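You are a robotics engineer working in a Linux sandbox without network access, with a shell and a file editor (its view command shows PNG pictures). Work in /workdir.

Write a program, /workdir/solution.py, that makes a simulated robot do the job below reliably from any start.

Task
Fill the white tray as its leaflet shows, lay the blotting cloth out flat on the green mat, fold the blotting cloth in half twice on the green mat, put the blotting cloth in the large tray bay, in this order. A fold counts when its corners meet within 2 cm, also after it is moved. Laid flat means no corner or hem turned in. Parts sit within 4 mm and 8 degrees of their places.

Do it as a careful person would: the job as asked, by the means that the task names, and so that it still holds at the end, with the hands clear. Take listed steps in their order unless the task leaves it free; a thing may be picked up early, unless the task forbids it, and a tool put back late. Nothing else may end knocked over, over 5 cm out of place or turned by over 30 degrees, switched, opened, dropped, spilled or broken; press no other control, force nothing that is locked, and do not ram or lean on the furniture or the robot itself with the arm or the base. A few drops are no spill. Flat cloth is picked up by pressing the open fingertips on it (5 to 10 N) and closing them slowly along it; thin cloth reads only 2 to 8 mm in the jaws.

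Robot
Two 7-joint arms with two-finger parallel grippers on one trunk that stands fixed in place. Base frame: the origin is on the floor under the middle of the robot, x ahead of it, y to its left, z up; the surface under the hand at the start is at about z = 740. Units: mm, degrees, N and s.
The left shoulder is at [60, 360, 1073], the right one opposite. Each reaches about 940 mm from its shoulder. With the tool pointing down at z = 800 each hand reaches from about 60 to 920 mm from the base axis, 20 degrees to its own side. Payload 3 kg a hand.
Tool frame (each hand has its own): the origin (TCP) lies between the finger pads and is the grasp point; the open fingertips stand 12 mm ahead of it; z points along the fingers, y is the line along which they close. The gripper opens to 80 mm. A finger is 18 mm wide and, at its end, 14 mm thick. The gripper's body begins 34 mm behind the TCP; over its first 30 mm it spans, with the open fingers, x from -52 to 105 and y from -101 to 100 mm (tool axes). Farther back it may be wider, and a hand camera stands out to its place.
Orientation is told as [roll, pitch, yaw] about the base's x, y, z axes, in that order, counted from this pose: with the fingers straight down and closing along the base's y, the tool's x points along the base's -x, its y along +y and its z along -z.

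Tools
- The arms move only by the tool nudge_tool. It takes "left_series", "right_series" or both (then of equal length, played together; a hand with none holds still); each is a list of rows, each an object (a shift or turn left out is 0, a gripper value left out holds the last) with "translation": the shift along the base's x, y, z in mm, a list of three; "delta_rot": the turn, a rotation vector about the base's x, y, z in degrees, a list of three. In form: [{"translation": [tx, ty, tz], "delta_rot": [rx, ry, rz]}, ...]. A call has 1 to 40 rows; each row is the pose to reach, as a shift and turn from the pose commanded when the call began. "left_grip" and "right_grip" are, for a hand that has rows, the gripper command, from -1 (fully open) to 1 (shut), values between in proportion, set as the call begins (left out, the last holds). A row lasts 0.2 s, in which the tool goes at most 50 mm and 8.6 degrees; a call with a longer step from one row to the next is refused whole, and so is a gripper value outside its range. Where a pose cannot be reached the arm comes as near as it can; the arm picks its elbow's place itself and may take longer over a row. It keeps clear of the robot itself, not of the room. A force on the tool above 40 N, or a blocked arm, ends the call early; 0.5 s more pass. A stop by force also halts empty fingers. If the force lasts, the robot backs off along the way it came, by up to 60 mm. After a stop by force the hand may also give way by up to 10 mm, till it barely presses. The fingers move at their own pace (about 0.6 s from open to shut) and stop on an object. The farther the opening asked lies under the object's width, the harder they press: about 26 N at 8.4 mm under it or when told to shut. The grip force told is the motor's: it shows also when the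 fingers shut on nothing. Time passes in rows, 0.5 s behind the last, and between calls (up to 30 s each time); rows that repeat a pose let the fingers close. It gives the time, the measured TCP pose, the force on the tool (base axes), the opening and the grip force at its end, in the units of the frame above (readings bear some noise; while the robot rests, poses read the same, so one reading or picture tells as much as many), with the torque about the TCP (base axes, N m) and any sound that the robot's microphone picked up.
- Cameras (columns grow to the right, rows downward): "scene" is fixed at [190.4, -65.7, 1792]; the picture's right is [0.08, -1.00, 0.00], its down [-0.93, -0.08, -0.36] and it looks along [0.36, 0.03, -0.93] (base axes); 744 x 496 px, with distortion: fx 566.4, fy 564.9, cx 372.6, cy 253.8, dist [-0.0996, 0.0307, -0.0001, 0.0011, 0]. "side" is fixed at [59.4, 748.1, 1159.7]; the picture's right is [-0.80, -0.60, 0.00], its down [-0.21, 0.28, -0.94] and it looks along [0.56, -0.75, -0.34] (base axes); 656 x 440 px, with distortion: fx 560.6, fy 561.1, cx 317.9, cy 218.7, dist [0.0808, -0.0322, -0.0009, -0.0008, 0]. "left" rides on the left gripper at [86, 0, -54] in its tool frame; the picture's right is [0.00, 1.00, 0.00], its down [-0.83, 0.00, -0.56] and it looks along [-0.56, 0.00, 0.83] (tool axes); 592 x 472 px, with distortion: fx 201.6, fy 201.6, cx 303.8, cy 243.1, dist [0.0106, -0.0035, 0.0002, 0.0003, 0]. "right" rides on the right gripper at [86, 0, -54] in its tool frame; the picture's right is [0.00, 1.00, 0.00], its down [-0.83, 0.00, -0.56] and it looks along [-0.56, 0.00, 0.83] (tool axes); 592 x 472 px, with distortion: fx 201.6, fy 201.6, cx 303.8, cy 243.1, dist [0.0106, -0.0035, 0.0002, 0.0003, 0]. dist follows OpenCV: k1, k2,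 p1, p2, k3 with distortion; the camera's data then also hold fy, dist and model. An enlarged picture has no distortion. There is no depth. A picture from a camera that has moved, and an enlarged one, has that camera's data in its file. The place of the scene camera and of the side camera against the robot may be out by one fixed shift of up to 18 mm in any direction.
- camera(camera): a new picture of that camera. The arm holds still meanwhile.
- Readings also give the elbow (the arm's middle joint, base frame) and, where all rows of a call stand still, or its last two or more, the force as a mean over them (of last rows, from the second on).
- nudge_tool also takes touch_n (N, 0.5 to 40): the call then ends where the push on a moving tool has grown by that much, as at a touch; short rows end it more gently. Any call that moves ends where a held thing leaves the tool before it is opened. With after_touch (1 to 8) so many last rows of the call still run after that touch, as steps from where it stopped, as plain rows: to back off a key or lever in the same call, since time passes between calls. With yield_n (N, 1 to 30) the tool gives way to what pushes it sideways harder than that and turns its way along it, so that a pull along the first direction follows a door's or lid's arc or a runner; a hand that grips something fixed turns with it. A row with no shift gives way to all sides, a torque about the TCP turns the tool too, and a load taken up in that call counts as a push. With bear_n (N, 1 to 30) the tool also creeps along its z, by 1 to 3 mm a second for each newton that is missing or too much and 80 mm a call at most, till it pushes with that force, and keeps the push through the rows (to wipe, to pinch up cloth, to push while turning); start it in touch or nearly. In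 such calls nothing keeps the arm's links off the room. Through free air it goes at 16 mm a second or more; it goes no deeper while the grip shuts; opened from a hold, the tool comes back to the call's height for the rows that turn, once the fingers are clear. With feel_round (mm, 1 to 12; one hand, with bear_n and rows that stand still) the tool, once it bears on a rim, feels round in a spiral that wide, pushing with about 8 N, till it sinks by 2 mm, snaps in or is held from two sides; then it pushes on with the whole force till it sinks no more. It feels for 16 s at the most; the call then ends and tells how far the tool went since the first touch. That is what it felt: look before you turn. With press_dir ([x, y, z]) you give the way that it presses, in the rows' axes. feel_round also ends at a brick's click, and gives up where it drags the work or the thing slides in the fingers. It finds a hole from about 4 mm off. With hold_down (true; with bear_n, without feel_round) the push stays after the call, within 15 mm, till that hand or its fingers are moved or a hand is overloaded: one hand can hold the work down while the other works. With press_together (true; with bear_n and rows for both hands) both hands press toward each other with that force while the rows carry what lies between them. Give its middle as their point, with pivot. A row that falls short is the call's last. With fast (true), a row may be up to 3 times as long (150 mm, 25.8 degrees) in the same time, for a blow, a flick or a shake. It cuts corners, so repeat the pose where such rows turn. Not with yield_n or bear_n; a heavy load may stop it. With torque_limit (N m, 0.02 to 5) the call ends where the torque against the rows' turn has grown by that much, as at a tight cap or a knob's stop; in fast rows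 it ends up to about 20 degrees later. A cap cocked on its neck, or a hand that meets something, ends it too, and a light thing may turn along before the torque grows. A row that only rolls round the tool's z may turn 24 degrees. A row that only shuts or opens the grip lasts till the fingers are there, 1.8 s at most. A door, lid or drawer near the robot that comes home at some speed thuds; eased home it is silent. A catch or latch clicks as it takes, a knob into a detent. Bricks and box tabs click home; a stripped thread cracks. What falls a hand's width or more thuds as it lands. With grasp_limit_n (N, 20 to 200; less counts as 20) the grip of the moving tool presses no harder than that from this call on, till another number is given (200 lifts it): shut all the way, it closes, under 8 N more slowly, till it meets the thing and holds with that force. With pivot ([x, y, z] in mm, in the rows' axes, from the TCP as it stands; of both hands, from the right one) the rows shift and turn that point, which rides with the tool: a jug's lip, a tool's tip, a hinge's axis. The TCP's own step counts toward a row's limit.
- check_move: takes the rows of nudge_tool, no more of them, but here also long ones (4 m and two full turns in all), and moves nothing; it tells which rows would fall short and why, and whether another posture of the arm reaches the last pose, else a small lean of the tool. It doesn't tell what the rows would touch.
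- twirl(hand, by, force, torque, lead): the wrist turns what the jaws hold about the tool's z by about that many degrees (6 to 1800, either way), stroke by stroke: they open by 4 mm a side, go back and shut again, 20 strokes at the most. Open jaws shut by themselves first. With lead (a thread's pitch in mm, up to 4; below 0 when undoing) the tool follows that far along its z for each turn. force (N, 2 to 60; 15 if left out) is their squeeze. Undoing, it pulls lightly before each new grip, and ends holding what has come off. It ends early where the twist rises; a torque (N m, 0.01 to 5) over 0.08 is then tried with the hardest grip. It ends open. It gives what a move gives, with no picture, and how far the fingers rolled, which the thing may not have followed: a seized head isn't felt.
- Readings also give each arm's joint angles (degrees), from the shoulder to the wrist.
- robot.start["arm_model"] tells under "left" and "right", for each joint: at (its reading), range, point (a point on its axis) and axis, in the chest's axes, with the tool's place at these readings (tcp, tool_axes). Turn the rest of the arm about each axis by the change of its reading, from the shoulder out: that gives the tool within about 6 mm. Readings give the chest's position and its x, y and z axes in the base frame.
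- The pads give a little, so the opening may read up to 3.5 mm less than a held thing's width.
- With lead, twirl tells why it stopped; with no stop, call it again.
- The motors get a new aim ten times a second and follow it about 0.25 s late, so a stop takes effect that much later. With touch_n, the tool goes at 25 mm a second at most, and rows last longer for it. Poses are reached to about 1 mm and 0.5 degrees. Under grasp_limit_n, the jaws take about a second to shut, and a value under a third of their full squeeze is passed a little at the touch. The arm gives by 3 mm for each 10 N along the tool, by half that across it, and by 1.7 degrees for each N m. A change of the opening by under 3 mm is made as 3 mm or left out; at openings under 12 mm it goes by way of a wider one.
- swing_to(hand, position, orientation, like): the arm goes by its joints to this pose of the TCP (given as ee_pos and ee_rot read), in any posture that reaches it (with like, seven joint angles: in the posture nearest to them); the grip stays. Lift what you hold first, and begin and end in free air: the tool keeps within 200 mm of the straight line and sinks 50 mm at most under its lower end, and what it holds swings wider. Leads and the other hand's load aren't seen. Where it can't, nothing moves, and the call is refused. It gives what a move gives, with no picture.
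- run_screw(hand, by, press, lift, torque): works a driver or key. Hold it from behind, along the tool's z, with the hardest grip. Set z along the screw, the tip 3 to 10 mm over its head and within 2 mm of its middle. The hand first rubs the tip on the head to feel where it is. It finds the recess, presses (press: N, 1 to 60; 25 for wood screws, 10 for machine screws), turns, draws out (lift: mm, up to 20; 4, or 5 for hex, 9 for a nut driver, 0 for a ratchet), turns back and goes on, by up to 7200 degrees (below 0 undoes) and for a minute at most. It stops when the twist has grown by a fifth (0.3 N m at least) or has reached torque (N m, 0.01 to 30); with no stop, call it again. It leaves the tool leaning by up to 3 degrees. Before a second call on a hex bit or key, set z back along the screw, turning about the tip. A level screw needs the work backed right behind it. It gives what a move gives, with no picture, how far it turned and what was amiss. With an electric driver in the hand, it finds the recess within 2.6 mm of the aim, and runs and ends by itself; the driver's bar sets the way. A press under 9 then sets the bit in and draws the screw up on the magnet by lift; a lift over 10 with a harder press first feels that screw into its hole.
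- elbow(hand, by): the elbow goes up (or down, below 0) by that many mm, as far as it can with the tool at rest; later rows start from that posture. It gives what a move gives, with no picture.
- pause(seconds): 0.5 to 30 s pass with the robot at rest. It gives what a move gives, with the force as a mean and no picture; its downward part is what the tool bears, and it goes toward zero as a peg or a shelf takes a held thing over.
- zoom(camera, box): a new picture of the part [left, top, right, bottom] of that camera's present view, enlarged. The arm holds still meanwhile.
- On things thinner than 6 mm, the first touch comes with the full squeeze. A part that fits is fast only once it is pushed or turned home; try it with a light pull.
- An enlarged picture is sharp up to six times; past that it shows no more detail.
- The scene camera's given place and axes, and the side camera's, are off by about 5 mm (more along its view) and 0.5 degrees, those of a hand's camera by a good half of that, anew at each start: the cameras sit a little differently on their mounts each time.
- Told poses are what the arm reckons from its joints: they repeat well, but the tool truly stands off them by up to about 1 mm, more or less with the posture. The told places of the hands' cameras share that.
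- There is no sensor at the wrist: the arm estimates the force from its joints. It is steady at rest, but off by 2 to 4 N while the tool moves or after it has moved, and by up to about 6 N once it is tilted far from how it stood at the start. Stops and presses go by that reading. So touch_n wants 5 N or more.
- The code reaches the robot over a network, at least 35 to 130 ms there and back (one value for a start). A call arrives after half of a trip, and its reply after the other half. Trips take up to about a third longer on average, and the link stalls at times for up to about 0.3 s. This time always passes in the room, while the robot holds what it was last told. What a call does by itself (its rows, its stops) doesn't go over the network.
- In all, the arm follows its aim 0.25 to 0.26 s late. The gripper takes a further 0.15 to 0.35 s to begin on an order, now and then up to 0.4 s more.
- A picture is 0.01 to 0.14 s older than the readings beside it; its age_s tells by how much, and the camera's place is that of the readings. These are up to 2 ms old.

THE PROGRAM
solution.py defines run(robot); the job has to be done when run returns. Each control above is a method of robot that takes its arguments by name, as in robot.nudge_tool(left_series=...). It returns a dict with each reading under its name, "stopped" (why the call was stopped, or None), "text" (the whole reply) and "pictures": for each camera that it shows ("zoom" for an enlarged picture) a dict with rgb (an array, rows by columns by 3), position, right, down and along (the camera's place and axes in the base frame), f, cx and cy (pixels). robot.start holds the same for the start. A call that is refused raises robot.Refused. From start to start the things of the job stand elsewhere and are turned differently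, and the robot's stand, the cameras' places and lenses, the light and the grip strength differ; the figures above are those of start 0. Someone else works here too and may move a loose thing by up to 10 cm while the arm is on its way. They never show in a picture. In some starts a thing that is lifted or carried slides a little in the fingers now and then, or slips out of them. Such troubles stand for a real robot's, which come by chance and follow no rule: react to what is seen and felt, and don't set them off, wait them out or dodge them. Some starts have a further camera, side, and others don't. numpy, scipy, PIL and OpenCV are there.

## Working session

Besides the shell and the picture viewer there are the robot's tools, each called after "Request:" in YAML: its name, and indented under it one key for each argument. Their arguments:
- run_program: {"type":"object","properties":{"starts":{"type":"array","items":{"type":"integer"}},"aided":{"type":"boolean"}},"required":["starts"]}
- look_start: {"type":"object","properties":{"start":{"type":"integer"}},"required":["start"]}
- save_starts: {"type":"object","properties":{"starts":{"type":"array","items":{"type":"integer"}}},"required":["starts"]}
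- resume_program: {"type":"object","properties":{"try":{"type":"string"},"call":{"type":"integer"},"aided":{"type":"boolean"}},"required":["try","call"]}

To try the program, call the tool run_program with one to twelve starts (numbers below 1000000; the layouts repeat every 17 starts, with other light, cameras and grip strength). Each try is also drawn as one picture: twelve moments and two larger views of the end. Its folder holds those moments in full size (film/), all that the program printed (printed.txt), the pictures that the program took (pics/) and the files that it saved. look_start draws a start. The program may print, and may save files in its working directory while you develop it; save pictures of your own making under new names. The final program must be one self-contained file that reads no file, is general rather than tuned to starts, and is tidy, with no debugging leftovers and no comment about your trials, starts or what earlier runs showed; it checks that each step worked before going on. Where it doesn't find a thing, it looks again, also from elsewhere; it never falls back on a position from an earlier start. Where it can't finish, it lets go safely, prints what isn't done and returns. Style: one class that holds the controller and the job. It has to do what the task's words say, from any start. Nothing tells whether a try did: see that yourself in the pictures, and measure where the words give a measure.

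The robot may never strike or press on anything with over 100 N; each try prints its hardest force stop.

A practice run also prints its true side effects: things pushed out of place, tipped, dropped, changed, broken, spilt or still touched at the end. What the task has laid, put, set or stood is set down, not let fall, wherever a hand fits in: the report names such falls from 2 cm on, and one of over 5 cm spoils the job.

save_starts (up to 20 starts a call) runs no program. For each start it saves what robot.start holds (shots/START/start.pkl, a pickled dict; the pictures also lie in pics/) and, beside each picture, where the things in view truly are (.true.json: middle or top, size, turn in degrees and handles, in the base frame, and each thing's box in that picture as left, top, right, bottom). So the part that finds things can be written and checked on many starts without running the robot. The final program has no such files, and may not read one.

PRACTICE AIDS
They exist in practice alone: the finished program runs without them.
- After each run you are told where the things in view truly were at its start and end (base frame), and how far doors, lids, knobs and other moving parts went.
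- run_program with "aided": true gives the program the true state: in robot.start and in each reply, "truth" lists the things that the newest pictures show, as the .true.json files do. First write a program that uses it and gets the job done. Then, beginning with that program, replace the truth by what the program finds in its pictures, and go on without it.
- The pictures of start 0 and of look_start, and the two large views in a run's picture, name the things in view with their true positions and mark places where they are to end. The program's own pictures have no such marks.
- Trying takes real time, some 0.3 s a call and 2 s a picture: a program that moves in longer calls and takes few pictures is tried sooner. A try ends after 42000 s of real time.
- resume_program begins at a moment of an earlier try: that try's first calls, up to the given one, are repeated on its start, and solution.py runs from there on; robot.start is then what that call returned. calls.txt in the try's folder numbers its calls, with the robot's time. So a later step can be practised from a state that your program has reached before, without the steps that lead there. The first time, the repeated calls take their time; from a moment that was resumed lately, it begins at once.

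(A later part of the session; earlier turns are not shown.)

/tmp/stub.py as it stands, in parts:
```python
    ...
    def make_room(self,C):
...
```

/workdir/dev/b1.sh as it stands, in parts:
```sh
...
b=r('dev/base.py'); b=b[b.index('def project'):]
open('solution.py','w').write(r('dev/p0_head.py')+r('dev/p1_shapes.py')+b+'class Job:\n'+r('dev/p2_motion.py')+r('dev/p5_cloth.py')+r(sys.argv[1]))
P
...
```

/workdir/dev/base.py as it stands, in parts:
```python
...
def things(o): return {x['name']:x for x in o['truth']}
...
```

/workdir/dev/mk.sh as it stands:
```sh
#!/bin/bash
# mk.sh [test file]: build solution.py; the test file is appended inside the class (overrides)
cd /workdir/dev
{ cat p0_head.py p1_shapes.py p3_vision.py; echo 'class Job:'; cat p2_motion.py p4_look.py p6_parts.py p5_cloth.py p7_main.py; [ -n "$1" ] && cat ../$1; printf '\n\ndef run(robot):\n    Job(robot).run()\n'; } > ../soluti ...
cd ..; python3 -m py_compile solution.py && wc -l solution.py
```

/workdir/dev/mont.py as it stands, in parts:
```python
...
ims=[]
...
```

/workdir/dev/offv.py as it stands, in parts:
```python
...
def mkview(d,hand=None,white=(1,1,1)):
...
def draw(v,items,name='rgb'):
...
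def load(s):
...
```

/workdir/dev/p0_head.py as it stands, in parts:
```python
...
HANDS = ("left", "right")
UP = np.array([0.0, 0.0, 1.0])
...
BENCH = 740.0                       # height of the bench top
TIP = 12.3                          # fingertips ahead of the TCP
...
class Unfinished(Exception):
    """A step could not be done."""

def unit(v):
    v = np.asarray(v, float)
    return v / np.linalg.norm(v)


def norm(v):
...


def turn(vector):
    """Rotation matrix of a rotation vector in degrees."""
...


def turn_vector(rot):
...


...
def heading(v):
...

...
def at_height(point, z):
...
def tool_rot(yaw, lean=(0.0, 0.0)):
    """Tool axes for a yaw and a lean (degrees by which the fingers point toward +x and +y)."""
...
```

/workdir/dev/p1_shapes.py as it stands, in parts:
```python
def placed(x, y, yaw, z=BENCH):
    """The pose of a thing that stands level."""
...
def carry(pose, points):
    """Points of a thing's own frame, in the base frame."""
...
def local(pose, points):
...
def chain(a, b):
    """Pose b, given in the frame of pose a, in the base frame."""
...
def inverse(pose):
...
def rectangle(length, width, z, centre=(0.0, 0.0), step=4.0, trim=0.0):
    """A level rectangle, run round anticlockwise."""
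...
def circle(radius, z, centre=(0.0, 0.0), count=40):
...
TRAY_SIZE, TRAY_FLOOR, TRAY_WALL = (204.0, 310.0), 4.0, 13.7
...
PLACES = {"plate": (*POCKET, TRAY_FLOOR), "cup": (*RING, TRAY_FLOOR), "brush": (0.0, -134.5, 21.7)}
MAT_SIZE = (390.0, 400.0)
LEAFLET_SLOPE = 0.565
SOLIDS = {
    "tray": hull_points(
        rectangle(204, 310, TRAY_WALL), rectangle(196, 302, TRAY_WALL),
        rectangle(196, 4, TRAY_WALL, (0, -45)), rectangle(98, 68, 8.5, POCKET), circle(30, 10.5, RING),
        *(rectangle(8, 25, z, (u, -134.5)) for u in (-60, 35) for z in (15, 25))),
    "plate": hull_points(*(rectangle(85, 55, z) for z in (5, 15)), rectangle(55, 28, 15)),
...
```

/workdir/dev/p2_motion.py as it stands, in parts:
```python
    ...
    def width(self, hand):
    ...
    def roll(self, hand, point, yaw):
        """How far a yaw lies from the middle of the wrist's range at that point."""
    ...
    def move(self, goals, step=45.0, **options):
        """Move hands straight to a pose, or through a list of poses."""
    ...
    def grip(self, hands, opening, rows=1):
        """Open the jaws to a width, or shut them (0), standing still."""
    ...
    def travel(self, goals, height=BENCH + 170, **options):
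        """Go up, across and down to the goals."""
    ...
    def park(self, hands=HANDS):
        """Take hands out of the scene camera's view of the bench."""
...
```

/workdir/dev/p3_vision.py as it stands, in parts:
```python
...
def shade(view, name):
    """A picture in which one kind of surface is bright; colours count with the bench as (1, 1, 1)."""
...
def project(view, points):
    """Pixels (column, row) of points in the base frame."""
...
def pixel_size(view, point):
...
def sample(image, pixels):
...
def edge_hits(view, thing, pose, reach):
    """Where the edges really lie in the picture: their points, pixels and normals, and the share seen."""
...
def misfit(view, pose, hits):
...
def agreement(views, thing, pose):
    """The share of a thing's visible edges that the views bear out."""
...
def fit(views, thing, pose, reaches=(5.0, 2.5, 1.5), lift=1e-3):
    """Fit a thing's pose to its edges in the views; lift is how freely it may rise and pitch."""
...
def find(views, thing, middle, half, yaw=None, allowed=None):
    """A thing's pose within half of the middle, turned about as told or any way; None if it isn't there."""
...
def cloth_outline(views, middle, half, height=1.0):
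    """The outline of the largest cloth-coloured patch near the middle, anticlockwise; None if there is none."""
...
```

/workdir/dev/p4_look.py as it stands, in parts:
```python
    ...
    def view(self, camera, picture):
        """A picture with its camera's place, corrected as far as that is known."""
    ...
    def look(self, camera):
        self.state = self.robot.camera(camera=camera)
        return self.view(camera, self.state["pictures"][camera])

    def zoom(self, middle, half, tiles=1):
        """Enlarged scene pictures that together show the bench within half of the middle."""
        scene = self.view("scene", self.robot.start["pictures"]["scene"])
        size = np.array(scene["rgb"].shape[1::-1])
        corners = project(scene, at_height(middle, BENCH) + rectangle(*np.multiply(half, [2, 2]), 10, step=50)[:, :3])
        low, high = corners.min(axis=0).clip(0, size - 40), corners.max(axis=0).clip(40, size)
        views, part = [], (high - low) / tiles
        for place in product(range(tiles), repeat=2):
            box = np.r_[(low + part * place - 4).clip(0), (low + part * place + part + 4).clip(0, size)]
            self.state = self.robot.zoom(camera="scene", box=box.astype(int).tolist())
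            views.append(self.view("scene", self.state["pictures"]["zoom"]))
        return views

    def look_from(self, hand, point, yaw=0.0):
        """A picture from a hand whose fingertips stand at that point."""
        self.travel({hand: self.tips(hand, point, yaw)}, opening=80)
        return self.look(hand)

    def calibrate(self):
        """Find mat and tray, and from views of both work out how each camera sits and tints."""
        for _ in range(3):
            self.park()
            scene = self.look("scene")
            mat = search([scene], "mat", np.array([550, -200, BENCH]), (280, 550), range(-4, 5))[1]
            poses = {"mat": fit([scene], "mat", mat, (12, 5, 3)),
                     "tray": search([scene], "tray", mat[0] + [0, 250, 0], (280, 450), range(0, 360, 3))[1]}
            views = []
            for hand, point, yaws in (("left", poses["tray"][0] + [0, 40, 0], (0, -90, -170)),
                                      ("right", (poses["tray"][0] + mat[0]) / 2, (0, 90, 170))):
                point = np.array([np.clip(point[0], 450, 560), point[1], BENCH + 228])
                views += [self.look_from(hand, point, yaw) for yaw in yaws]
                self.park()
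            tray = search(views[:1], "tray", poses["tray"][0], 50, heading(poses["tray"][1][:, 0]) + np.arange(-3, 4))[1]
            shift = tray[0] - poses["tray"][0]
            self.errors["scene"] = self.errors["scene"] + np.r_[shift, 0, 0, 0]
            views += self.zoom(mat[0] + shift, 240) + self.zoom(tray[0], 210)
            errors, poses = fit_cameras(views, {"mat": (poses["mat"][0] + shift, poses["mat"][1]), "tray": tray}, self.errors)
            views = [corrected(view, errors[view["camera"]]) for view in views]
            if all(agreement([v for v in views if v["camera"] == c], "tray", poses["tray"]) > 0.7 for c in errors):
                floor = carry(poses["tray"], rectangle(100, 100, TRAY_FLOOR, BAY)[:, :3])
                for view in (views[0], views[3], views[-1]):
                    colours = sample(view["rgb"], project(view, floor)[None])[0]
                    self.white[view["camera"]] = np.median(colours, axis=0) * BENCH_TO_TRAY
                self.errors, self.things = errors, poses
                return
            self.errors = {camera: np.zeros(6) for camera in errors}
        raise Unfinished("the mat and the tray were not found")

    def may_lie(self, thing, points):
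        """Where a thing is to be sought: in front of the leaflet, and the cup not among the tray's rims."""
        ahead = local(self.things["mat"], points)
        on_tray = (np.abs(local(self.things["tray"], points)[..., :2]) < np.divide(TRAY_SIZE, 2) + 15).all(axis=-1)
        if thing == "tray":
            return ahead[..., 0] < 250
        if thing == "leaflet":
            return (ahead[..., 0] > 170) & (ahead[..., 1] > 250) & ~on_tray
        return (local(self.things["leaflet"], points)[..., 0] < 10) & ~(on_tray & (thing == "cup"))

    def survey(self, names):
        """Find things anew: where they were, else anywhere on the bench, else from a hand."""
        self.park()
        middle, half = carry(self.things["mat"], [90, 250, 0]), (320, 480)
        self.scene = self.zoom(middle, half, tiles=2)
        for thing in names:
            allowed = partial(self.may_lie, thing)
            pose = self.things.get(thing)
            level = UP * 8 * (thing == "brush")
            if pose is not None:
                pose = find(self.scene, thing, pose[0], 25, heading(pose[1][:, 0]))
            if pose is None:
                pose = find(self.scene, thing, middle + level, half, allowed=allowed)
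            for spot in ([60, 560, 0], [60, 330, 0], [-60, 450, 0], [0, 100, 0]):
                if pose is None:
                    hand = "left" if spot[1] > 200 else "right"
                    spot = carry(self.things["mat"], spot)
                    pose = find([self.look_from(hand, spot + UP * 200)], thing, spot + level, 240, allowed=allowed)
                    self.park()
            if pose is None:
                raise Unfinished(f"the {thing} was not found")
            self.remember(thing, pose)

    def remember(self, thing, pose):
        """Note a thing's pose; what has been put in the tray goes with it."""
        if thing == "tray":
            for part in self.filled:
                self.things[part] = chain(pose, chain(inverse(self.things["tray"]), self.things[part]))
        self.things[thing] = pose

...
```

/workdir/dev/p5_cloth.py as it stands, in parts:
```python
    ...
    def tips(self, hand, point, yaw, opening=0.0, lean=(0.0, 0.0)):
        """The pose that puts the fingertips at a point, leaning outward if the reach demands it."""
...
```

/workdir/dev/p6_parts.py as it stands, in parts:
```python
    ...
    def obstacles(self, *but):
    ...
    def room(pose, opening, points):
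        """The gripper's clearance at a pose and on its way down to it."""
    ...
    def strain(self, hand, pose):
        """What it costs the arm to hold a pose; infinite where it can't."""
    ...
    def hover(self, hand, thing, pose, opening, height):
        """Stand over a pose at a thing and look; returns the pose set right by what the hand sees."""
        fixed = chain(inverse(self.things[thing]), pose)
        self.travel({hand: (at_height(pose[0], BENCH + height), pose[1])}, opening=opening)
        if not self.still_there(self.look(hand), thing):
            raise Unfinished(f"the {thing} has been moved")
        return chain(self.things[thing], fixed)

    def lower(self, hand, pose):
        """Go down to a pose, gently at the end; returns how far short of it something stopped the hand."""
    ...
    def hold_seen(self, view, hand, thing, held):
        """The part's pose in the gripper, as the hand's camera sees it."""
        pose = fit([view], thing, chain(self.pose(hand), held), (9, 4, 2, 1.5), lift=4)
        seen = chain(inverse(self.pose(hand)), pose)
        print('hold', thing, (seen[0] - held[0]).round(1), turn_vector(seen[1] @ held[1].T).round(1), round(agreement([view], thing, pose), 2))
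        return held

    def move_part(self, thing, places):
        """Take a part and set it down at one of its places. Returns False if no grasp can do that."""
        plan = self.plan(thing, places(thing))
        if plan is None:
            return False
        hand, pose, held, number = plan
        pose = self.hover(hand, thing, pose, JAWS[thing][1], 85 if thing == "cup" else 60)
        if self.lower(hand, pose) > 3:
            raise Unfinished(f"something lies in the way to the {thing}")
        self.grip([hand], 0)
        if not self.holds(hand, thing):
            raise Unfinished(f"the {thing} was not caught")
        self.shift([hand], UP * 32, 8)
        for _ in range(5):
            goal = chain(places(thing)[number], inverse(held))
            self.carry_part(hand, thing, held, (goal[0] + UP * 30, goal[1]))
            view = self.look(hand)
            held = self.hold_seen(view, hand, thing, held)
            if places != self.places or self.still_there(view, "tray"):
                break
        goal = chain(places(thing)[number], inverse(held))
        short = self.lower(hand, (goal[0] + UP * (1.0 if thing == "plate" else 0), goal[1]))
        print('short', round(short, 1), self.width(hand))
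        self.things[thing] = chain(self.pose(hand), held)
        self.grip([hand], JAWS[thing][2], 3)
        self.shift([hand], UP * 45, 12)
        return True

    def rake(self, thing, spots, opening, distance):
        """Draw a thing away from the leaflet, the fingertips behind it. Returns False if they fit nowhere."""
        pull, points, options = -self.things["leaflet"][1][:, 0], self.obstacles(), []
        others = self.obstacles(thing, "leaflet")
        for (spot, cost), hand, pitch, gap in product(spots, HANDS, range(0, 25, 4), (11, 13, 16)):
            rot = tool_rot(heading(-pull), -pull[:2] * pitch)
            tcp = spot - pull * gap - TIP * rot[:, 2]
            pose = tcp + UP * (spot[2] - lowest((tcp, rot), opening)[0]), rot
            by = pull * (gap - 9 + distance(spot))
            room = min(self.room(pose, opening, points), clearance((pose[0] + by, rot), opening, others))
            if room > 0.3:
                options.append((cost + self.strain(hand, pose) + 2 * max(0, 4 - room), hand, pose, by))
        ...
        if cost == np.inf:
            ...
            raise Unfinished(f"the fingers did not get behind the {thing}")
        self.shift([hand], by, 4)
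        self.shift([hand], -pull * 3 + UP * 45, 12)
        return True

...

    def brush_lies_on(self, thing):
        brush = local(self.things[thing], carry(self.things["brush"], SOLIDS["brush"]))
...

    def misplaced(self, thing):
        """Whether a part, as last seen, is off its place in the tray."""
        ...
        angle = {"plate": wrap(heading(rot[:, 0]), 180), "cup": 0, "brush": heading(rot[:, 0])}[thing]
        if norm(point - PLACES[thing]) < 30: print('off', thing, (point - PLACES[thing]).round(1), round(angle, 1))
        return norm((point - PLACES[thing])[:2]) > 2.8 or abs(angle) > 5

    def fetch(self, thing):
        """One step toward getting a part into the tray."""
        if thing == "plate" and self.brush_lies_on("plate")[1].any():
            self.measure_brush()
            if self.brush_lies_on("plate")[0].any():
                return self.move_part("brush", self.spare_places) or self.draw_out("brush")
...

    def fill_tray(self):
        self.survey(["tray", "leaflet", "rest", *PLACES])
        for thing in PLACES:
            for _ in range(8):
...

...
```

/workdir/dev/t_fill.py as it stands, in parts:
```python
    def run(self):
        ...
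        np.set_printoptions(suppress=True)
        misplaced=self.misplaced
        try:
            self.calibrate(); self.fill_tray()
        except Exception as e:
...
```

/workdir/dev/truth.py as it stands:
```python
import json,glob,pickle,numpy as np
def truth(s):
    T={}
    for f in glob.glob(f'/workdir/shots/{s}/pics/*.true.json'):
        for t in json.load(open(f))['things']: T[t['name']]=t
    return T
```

```bash
cd /workdir && python3 - <<'E'
s=open('dev/p4_look.py').read()
s=s.replace('''        self.state = self.robot.camera(camera=camera)
        return self.view(camera, self.state["pictures"][camera])''','''        return self.view(camera, self.robot.camera(camera=camera)["pictures"][camera])''')
s=s.replace('''            self.state = self.robot.zoom(camera="scene", box=box.astype(int).tolist())
            views.append(self.view("scene", self.state["pictures"]["zoom"]))''','''            reply = self.robot.zoom(camera="scene", box=box.astype(int).tolist())
            views.append(self.view("scene", reply["pictures"]["zoom"]))''')
open('dev/p4_look.py','w').write(s)
E
bash dev/mk.sh dev/t_fill.py
```

```text
1180 solution.py
```

Request:
run_program:
  starts: [5]
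  aided: true

```text
start 5: the program ran to its end; ended at 205 s after 112 calls; force stops 0; side effects: none; picture: runs/037_start5/film.png
truly, at the start (base frame, mm): build-up tray middle [523.0, -11.0, 752.0], turned 85.0 degrees; welled mixing plate middle [746.0, 240.0, 747.0], turned -90.0 degrees; rinsing cup middle [715.0, 365.0, 765.0], turned -61.0 degrees; build-up brush middle [758.0, 158.0, 753.0], turned -81.0 degrees; blotting cloth middle [522.0, 296.0, 742.0], its own corners [[376.0, 333.0, 741.0], [398.0, 206.0, 741.0], [655.0, 198.0, 741.0], [606.0, 227.0, 752.0]], 59% lying open; green mat top [555.0, -255.0, 740.0], turned -90.0 degrees; large tray bay top [470.0, -6.0, 744.0], turned 85.0 degrees; premolar section middle [800.0, -103.0, 762.0], turned -90.0 degrees; premolar die middle [800.0, -144.0, 760.0], turned -90.0 degrees; build-up tray leaflet middle [894.0, 176.0, 873.0], turned -88.0 degrees; wooden brush rest middle [745.0, 77.0, 752.0], turned -90.0 degrees; incisor section middle [801.0, -186.0, 763.0], turned -90.0 degrees; molar die middle [800.0, -228.0, 760.0], turned -90.0 degrees; double molar section middle [845.0, -102.0, 762.0], turned -90.0 degrees; canine die middle [845.0, -144.0, 760.0], turned -90.0 degrees; single molar section middle [845.0, -186.0, 762.0], turned -90.0 degrees
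truly, at the end (base frame, mm): build-up tray middle [523.0, -11.0, 752.0], turned 85.0 degrees; welled mixing plate middle [604.0, -59.0, 751.0], turned -96.0 degrees; rinsing cup middle [613.0, 39.0, 769.0], turned -60.0 degrees; build-up brush middle [476.0, -237.0, 744.0], turned -88.0 degrees; blotting cloth middle [522.0, 296.0, 742.0], its own corners [[376.0, 333.0, 741.0], [398.0, 206.0, 741.0], [655.0, 198.0, 741.0], [606.0, 227.0, 752.0]], 59% lying open; green mat top [555.0, -255.0, 740.0], turned -90.0 degrees; large tray bay top [469.0, -6.0, 744.0], turned 85.0 degrees
hold brush [-0.   0.3  0.8] [ 0.  -4.3 -1. ] 0.83
short 1.6 7.9
hold plate [-1.5  0.9  0.4] [ 0.  -0.2 -0.1] 0.71
short 0.3 54.5
off plate [-0.1 -0.5  1.3] 0.1
hold cup [-0.2  0.9 -0.8] [ 0.  -0.2 -0. ] 0.72
short 0.3 47.9
the cup was not found
END [([-1.0, -1.0, 7.0], 179), ([-0.0, -1.0, 25.0], -145), ([-229.0, 162.0, -18.0], -173)] 204.7
```

```bash
cd /workdir && ls runs/037_start5/pics | grep png | tr '\n' ' '; python3 -c "
import json,glob
f=sorted(glob.glob('runs/037_start5/pics/*zoom*.json'));print(f[-1],open(f[-1]).read()[:600])"; python3 dev/mont.py /tmp/a.png 3 560 $(ls runs/037_start5/pics/*zoom*.png | tail -4) $(ls runs/037_start5/pics/*left*.png | tail -5 | head -2)
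```

```text
000_left.png 000_right.png 000_scene.png 000_side.png 002_scene.png 005_left.png 007_left.png 010_left.png 014_right.png 016_right.png 019_right.png 021_zoom.png 022_zoom.png 023_zoom.png 025_zoom.png 026_zoom.png 027_zoom.png 030_left.png 034_left.png 036_left.png 039_left.png 046_left.png 055_zoom.png 056_zoom.png 057_zoom.png 058_zoom.png 061_left.png 070_zoom.png 071_zoom.png 072_zoom.png 073_zoom.png 076_left.png 083_left.png 091_zoom.png 092_zoom.png 093_zoom.png 094_zoom.png 096_left.png 104_left.png 112_zoom.png 113_zoom.png 114_zoom.png 115_zoom.png 117_left.png 122_left.png 127_left.png 131_right.png 135_scene.png runs/037_start5/pics/115_zoom.json {"position": [365.0, -1.7, 1852.7], "right": [0.0599, -0.9982, 0.0], "down": [-0.9898, -0.0593, -0.1299], "along": [0.1296, 0.0078, -0.9915], "f": 1600.0, "cx": -33.5, "cy": 197.8, "age_s": 0.044}
```

View /tmp/a.png

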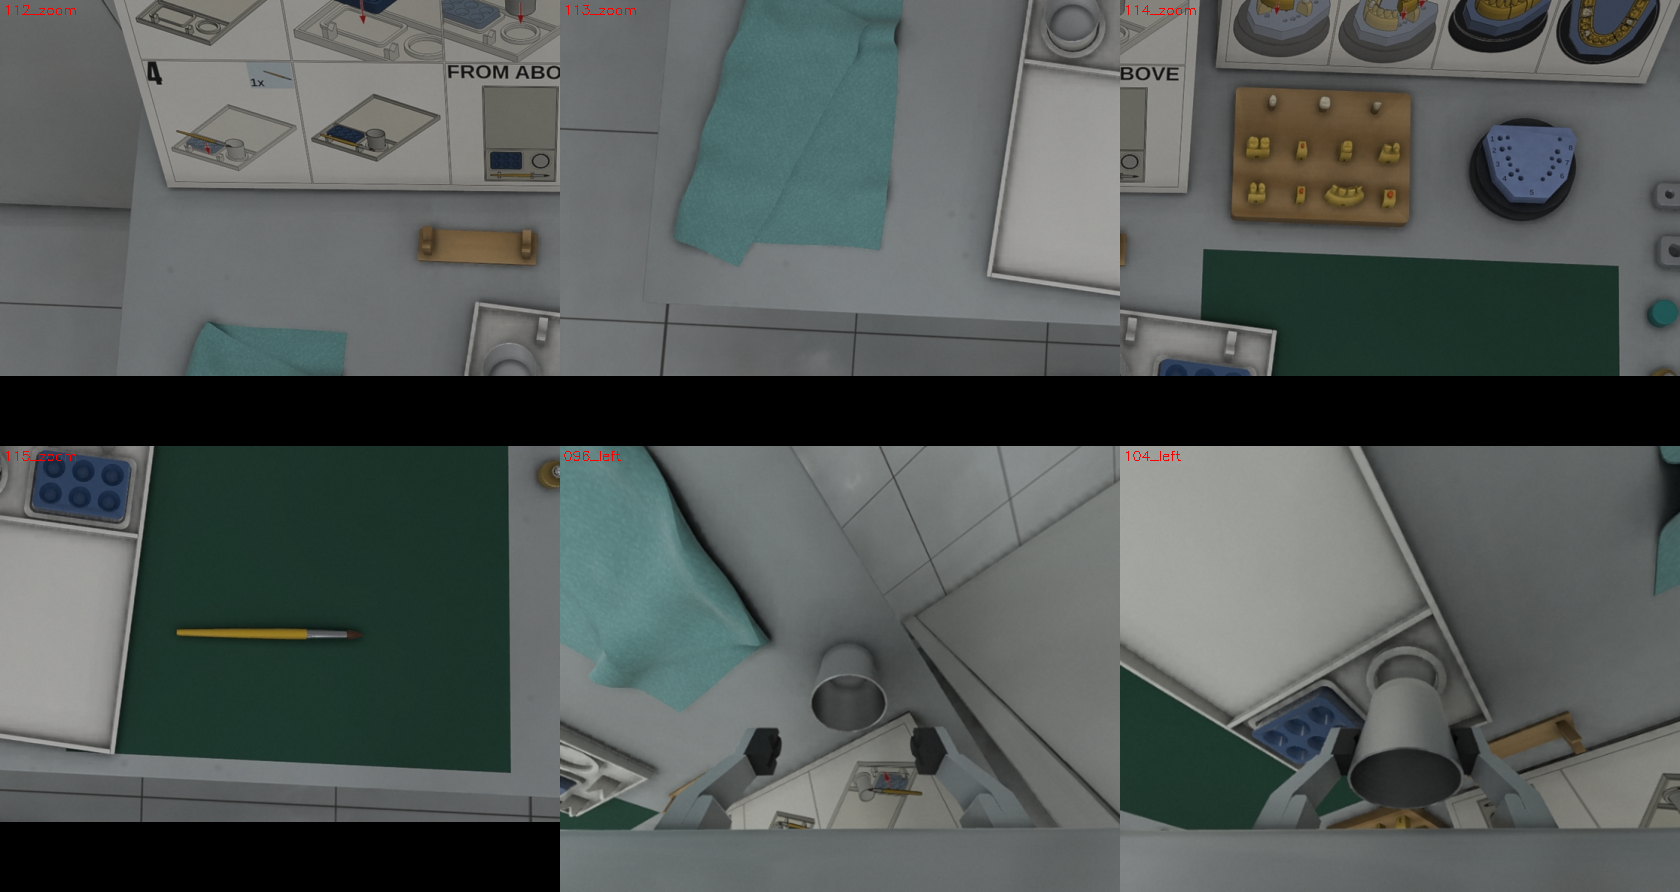

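```bash
cd /workdir && cp dev/p5_cloth.py dev/old_p5.py && python3 - <<'E'
s=open('dev/p4_look.py').read()
a=s.index('    def survey('); b=s.index('    def remember(')
s=s[:a]+'''    def sightings(self, thing):
        """Ever wider looks for a thing, each giving its pose or None."""
        known, allowed = self.things.get(thing), partial(self.may_lie, thing)
        level = [0, 0, 8 * (thing == "brush")]
        if known is not None:
            yield find(self.scene, thing, known[0], 25, heading(known[1][:, 0]))
        if thing != "cup":
            yield find(self.scene, thing, carry(self.things["mat"], WORK_MIDDLE) + level, WORK_HALF, allowed=allowed)
        if known is not None:
            yield find([self.look_at(known[0])], thing, known[0], 25)
        for spot in carry(self.things["mat"], [[170, 570, 0], [170, 330, 0], [0, 500, 0], [50, 100, 0]]):
            yield find([self.look_at(spot)], thing, spot + level, 200, allowed=allowed)

    def survey(self, *names):
        """Take new pictures of the bench and find these things anew."""
        self.park()
        self.scene = self.zoom(carry(self.things["mat"], WORK_MIDDLE), WORK_HALF, tiles=2)
        for thing in names:
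            pose = next((pose for pose in self.sightings(thing) if pose is not None), None)
            if pose is None:
                raise Unfinished(f"the {thing} was not found")
            self.remember(thing, pose)

'''+s[b:]
s=s.replace('''        self.travel({hand: self.tips(hand, point, yaw)}, opening=80)
        return self.look(hand)
''','''        self.park([other(hand)])
        self.travel({hand: self.tips(hand, point, yaw)}, opening=80)
        return self.look(hand)

    def look_at(self, point):
        hand = "left" if point[1] > -20 else "right"
        return self.look_from(hand, at_height(point, BENCH + 170) - [60, 0, 0])
''')
s=s.replace('''                views += [self.look_from(hand, point, yaw) for yaw in yaws]
                self.park()
''','''                views += [self.look_from(hand, point, yaw) for yaw in yaws]
            self.park()
''')
s+='''
    def see_cloth(self, middle=None):
        """The cloth's outline, sought near the middle if one is given and else on the whole bench."""
        self.park()
        outline = None if middle is None else cloth_outline(self.zoom(middle, 210), middle, 260)
        if outline is None or np.abs(outline - middle).max() > 200:
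            self.survey("tray")
            middle = carry(self.things["mat"], WORK_MIDDLE)
            outline = cloth_outline(self.scene, middle, WORK_HALF)
        for spot in carry(self.things["mat"], [[0, 550, 0], [0, 0, 0], [0, 280, 0]]):
            if outline is None:
                outline = cloth_outline([self.look_at(spot)], spot, 260)
        if outline is None:
            raise Unfinished("the cloth was not found")
        self.cloth = outline
        return outline

    def corners(self, outline):
        """An outline's corners: near left, near right, far right, far left."""
        ways = np.array([[-1, 1, 0], [-1, -1, 0], [1, -1, 0], [1, 1, 0]]) @ self.things["mat"][1].T
        return [outline[np.argmax(outline @ way)] + way * 0.7 for way in ways]

    def check_cloth(self, hand):
        """Make sure with a hand's camera that the cloth's edges near that hand are where they were."""
        view, outline = self.look(hand), self.cloth + UP
        inward = np.cross(UP, np.roll(outline, -8, axis=0) - np.roll(outline, 8, axis=0))
        inward /= np.linalg.norm(inward, axis=1, keepdims=True) + 1e-9
        inside, outside = (sample(shade(view, "teal"), project(view, outline + k * inward)[None])[0] for k in (6, -6))
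        seen = np.isfinite(inside - outside) & (np.linalg.norm((outline - view["place"])[:, :2], axis=1) < 170)
        share = ((inside - outside)[seen] > 0.15).mean() if seen.any() else 1.0
        if share < 0.9: print('cloth share', round(share, 2))
        if share < 0.7:
            raise Unfinished("the cloth has been moved")
'''
open('dev/p4_look.py','w').write(s)
s=open('dev/p0_head.py').read()
s=s.replace('''def unit(v):''','''def other(hand):
    return HANDS[hand == "left"]


def unit(v):''')
open('dev/p0_head.py','w').write(s)
s=open('dev/p1_shapes.py').read()
s=s.replace("LEAFLET_SLOPE =","WORK_MIDDLE, WORK_HALF = (90.0, 250.0, 0.0), (320.0, 480.0)   # the bench's working area, from the mat\nLEAFLET_SLOPE =")
open('dev/p1_shapes.py','w').write(s)
s=open('dev/p6_parts.py').read()
s=s.replace('''        fixed = chain(inverse(self.things[thing]), pose)
''','''        fixed = chain(inverse(self.things[thing]), pose)
        self.park([other(hand)])
''')
s=s.replace('''        print('hold', thing, (seen[0] - held[0]).round(1), turn_vector(seen[1] @ held[1].T).round(1), round(agreement([view], thing, pose), 2))
        return held''','''        slid = norm(seen[0] - held[0]) > 2.5 or norm(turn_vector(seen[1] @ held[1].T)) > 2.5
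        if slid or agreement([view], thing, pose) < .6: print('hold', thing, (seen[0] - held[0]).round(1), turn_vector(seen[1] @ held[1].T).round(1), round(agreement([view], thing, pose), 2))
        return seen if slid and agreement([view], thing, pose) > 0.5 else held''')
s=s.replace("        print('short', round(short, 1), self.width(hand))\n","        if short > 1.5: print('short', thing, round(short, 1), self.width(hand))\n")
s=s.replace("        if norm(point - PLACES[thing]) < 30: print","        if 1.5 < norm((point - PLACES[thing])[:2]) < 30: print")
a=s.index('    def brush_lies_on'); b=s.index('    def misplaced')
s=s[:a]+'''    def brush_over_plate(self):
        """Heights over the bench of those points of the brush that lie within the plate's outline."""
        brush = local(self.things["plate"], carry(self.things["brush"], SOLIDS["brush"]))
        return brush[(np.abs(brush[:, :2]) < [42, 27]).all(axis=1), 2]

'''+s[b:]
s=s.replace('''self.brush_lies_on("plate")[1].any():''','''len(self.brush_over_plate()):''').replace('''self.brush_lies_on("plate")[0].any():''','''(self.brush_over_plate() > 16).any():''')
s=s.replace('''        self.survey(["tray", "leaflet", "rest", *PLACES])
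        for thing in PLACES:''','''        for thing in PLACES:''')
s=s.replace('''                self.survey(["tray", "leaflet", "rest", *PLACES])''','''                self.survey("tray", "leaflet", "rest", *(part for part in PLACES if part not in self.filled))''')
s=s.replace("        self.shift([hand], by, 4)\n","        self.shift([hand], by, 4); print('rake', thing, round(norm(by)))\n")
s=s.replace("        hand, pose, held, number = plan\n","        hand, pose, held, number = plan\n        if places != self.places: print('aside', thing)\n")
s=s.replace('''    def fill_tray(self):''','''    def make_room(self):
        """Slide the tray a little where it leaves too little of the mat free or crowds the cloth."""
        tray, home = self.things["tray"], self.tray_home
        edge = np.vstack([self.obstacles("tray", *self.filled), self.cloth])[::3]
        rim = rectangle(*TRAY_SIZE, 0, step=400)[:, :3]

        def cost(pose):
            free = local(self.things["mat"], carry(pose, rim))[:, 1].min() + MAT_SIZE[1] / 2
            gap = np.linalg.norm((np.abs(local(pose, edge)[:, :2]) - np.divide(TRAY_SIZE, 2)).clip(0), axis=1).min()
            shift, spin = norm(pose[0] - tray[0]), norm(turn_vector(pose[1] @ tray[1].T))
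            return max(0, 318 - free) + 2 * max(0, 18 - gap) + 0.1 * shift + 0.3 * spin + 5 * (shift + spin > 0)

        goals = [(home[0] + [0, dy, 0], turn(UP * spin) @ home[1])
                 for dy in range(-44, 45, 4) for spin in range(-20, 21, 5)]
        goal, options = min([tray] + goals, key=cost), []
        if goal is tray:
            return
        for (u, v, yaw), spin, hand in product(((0, 153, 0), (100, 60, 90), (-100, 60, 90)), (0, 180), HANDS):
            hold = np.array([u, v, TIP + 6.5]), tool_rot(yaw + spin)
            start, end = chain(tray, hold), chain(goal, hold)
            options.append((self.strain(hand, start) + self.strain(hand, end) - 0.05 * norm(end[0] - start[0])
                            + max(0, 5 - self.room(start, 24, self.obstacles("tray"))), hand, hold))
        _, hand, hold = min(options, key=lambda option: option[0])
        if self.lower(hand, self.hover(hand, "tray", chain(tray, hold), 24, 70)) > 3:
            raise Unfinished("the fingers did not get over the tray's wall")
        self.grip([hand], 0)
        self.move({hand: chain(goal, hold)}, 6)
        self.grip([hand], 24, 3)
        self.shift([hand], UP * 45, 15)
        self.remember("tray", goal)
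        self.tray_home = home
        print('slid', round(goal[0][1] - tray[0][1]), round(turn_vector(goal[1] @ tray[1].T)[2]))

    def fill_tray(self):''')
open('dev/p6_parts.py','w').write(s)
s=open('dev/p4_look.py').read()
s=s.replace('''        if thing == "tray":
            for part in self.filled:''','''        if thing == "tray":
            if norm(pose[0] - self.things["tray"][0]) > 15:
                self.tray_home = pose
            for part in self.filled:''')
s=s.replace("self.errors, self.things = errors, poses\n","self.errors, self.things, self.tray_home = errors, poses, poses[\"tray\"]\n")
open('dev/p4_look.py','w').write(s)
s=open('dev/t_fill.py').read()
s=s.replace("self.calibrate(); self.fill_tray()","self.calibrate(); self.survey('tray','leaflet','rest',*PLACES); self.see_cloth(); self.make_room(); self.survey('tray'); self.fill_tray()").replace("        misplaced=self.misplaced\n","")
open('dev/t_fill.py','w').write(s)
E
bash dev/mk.sh dev/t_fill.py
```

```text
1259 solution.py
```

Request:
run_program:
  starts: [1]
  aided: true

```text
start 1: the program ran to its end; ended at 151 s after 92 calls; force stops 0; side effects: none; picture: runs/038_start1/film.png
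truly, at the start (base frame, mm): build-up tray middle [572.0, -49.0, 752.0], turned -157.0 degrees; welled mixing plate middle [748.0, 207.0, 747.0], turned -87.0 degrees; rinsing cup middle [746.0, 304.0, 765.0], turned 85.0 degrees; build-up brush middle [816.0, 158.0, 744.0], turned 83.0 degrees; blotting cloth middle [567.0, 256.0, 742.0], its own corners [[418.0, 282.0, 741.0], [450.0, 156.0, 741.0], [707.0, 168.0, 741.0], [656.0, 193.0, 752.0]], 60% lying open; green mat top [605.0, -305.0, 740.0], turned -90.0 degrees; large tray bay top [593.0, -99.0, 744.0], turned -157.0 degrees; premolar section middle [850.0, -153.0, 762.0], turned -90.0 degrees; premolar die middle [850.0, -194.0, 760.0], turned -90.0 degrees; incisor section middle [851.0, -236.0, 763.0], turned -90.0 degrees; molar die middle [850.0, -278.0, 760.0], turned -90.0 degrees; double molar section middle [895.0, -152.0, 762.0], turned -90.0 degrees; canine die middle [895.0, -194.0, 760.0], turned -90.0 degrees; single molar section middle [895.0, -236.0, 762.0], turned -90.0 degrees; wooden brush rest middle [781.0, 74.0, 752.0], turned -101.0 degrees; die rack middle [895.0, -215.0, 753.0], turned -90.0 degrees
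truly, at the end (base frame, mm): build-up tray middle [572.0, -26.0, 752.0], turned -177.0 degrees; welled mixing plate middle [606.0, 61.0, 751.0], turned 3.0 degrees; rinsing cup middle [509.0, 54.0, 769.0], turned 86.0 degrees; build-up brush middle [816.0, 158.0, 744.0], turned 83.0 degrees; blotting cloth middle [567.0, 256.0, 742.0], its own corners [[418.0, 282.0, 741.0], [450.0, 156.0, 741.0], [707.0, 168.0, 741.0], [656.0, 193.0, 752.0]], 60% lying open; green mat top [605.0, -305.0, 740.0], turned -90.0 degrees; large tray bay top [575.0, -79.0, 744.0], turned -177.0 degrees; premolar die middle [850.0, -194.0, 760.0], turned -90.0 degrees; incisor section middle [851.0, -236.0, 763.0], turned -90.0 degrees; premolar section middle [850.0, -153.0, 762.0], turned -90.0 degrees; molar die middle [850.0, -278.0, 760.0], turned -90.0 degrees; canine die middle [895.0, -194.0, 760.0], turned -90.0 degrees; single molar section middle [895.0, -236.0, 762.0], turned -90.0 degrees; double molar section middle [895.0, -152.0, 762.0], turned -90.0 degrees; canine section middle [895.0, -278.0, 763.0], turned -90.0 degrees; die rack middle [895.0, -215.0, 753.0], turned -90.0 degrees
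slid 24 -20
hold cup [-3.2  0.5  0.2] [-0.  -1.4 -1.1] 0.79
Trying again: the tray was lost from sight.
the cup was not found
END [([1.0, -1.0, 7.0], -180), ([1.0, 1.0, 25.0], -97), ([-253.0, -36.0, -18.0], -100)] 150.9
```

```bash
cd /workdir && cat > dev/lv.py <<'E'
# offline: rebuild views of a run from its saved pictures (uncorrected cameras)
exec(open('/workdir/dev/offv.py').read())
import json,glob
def pv(run,n,white=None):
    f=glob.glob(f'/workdir/runs/{run}/pics/{n:03d}_*.png')[0]; c=json.load(open(f[:-4]+'.json')); c['rgb']=cv2.imread(f)[:,:,::-1]
    return mkview({'pic':c},white=white or [c['rgb'].mean()]*3)
E
ls runs/038_start1/pics | grep left.png | tr '\n' ' '; tail -42 runs/038_start1/calls.txt | head -24 | cut -c1-90; python3 dev/mont.py /tmp/a.png 3 500 $(ls runs/038_start1/pics/*left*.png | tail -6)
```

```text
000_left.png 004_left.png 007_left.png 010_left.png 030_left.png 039_left.png 056_left.png 064_left.png 078_left.png 081_left.png 088_left.png 100_left.png 102_left.png 104_left.png 107_left.png 51 93.5 s camera
52 94.9 s nudge_tool
53 96.3 s nudge_tool
54 98.0 s nudge_tool
55 99.4 s nudge_tool
56 103.4 s nudge_tool
57 104.5 s elbow
58 104.6 s zoom
59 104.8 s zoom
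60 104.9 s zoom
61 105.0 s zoom
62 109.1 s nudge_tool
63 109.2 s camera
64 113.9 s nudge_tool
65 114.0 s camera
66 115.4 s nudge_tool
67 116.8 s nudge_tool
68 118.8 s nudge_tool
69 120.2 s nudge_tool
70 125.3 s nudge_tool
71 125.4 s camera
72 127.9 s nudge_tool
73 129.5 s nudge_tool
74 133.3 s nudge_tool
```

View /tmp/a.png

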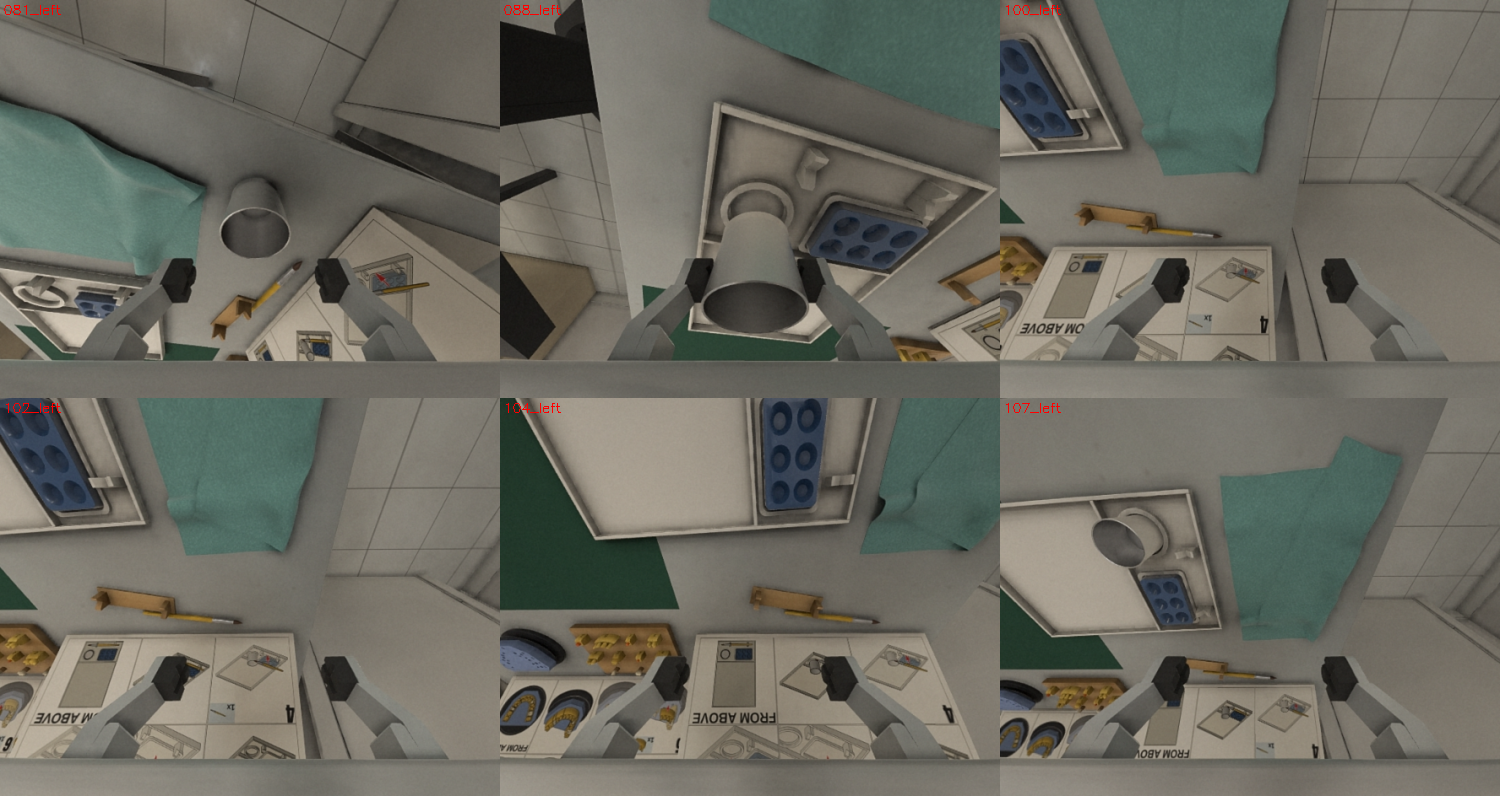

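```bash
cd /workdir && cat > /tmp/t8.py <<'E'
exec(open('dev/lv.py').read())
ims=[]
for n,t,p in((88,'tray',placed(572,-26,-177)),(64,'tray',placed(572,-26,-177))):
    v=pv('038_start1',n); v['hidden'][425:]=True; p=fit([v],t,p,(8,5,2.5,1.5)); h=edge_hits(v,t,p,3.); m=np.abs(misfit(v,p,h)); im=draw(v,[(t,p)])
    for u in h[1][m<max(.9,.8/pixel_size(v,p[0]))]: cv2.circle(im,tuple(u.round().astype(int).tolist()),1,(0,255,0),-1)
    ims.append(im); print(p[0],agreement([v],t,p),pixel_size(v,p[0]),h[3])
cv2.imwrite('/tmp/a.png',cv2.resize(np.hstack(ims),None,fx=1.3,fy=1.3))
for s in SURVEY[:8]:
    V,P,T=load(s); o=[]
    for n in('z_cup','l_cup'):
        v=V[n]; p=fit([v],'cup',placed(*T['rinsing cup']['centre'][:2],0)); h=edge_hits(v,'cup',p,2); m=misfit(v,p,h)*pixel_size(v,p[0]+UP*50); r=np.linalg.norm(h[0][:,:2],axis=1)
        o+=[np.median(m[r<24.5]).round(2),np.median(m[r>24.5]).round(2) if (r>24.5).any() else 0]
    print(*o,end=' | ')
E
python3 /tmp/t8.py
```

```text
[571.23176114 -26.93388198 740.00003743] 0.22948328267477203 1.0208926796091085 1.0
[573.41191257 -25.615303   740.00004448] 0.41450777202072536 0.5854047515347442 0.5866261398176292
-0.0 -0.26 0.46 1.11 | 0.08 -0.11 0.76 1.44 | 0.09 -0.15 0.39 1.2 | 0.1 -0.22 0.48 1.3 | 0.09 -0.14 0.52 1.14 | 0.13 -0.21 0.5 1.21 | 0.08 -0.18 0.58 1.09 | 0.08 -0.2 0.43 1.47 | 
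```

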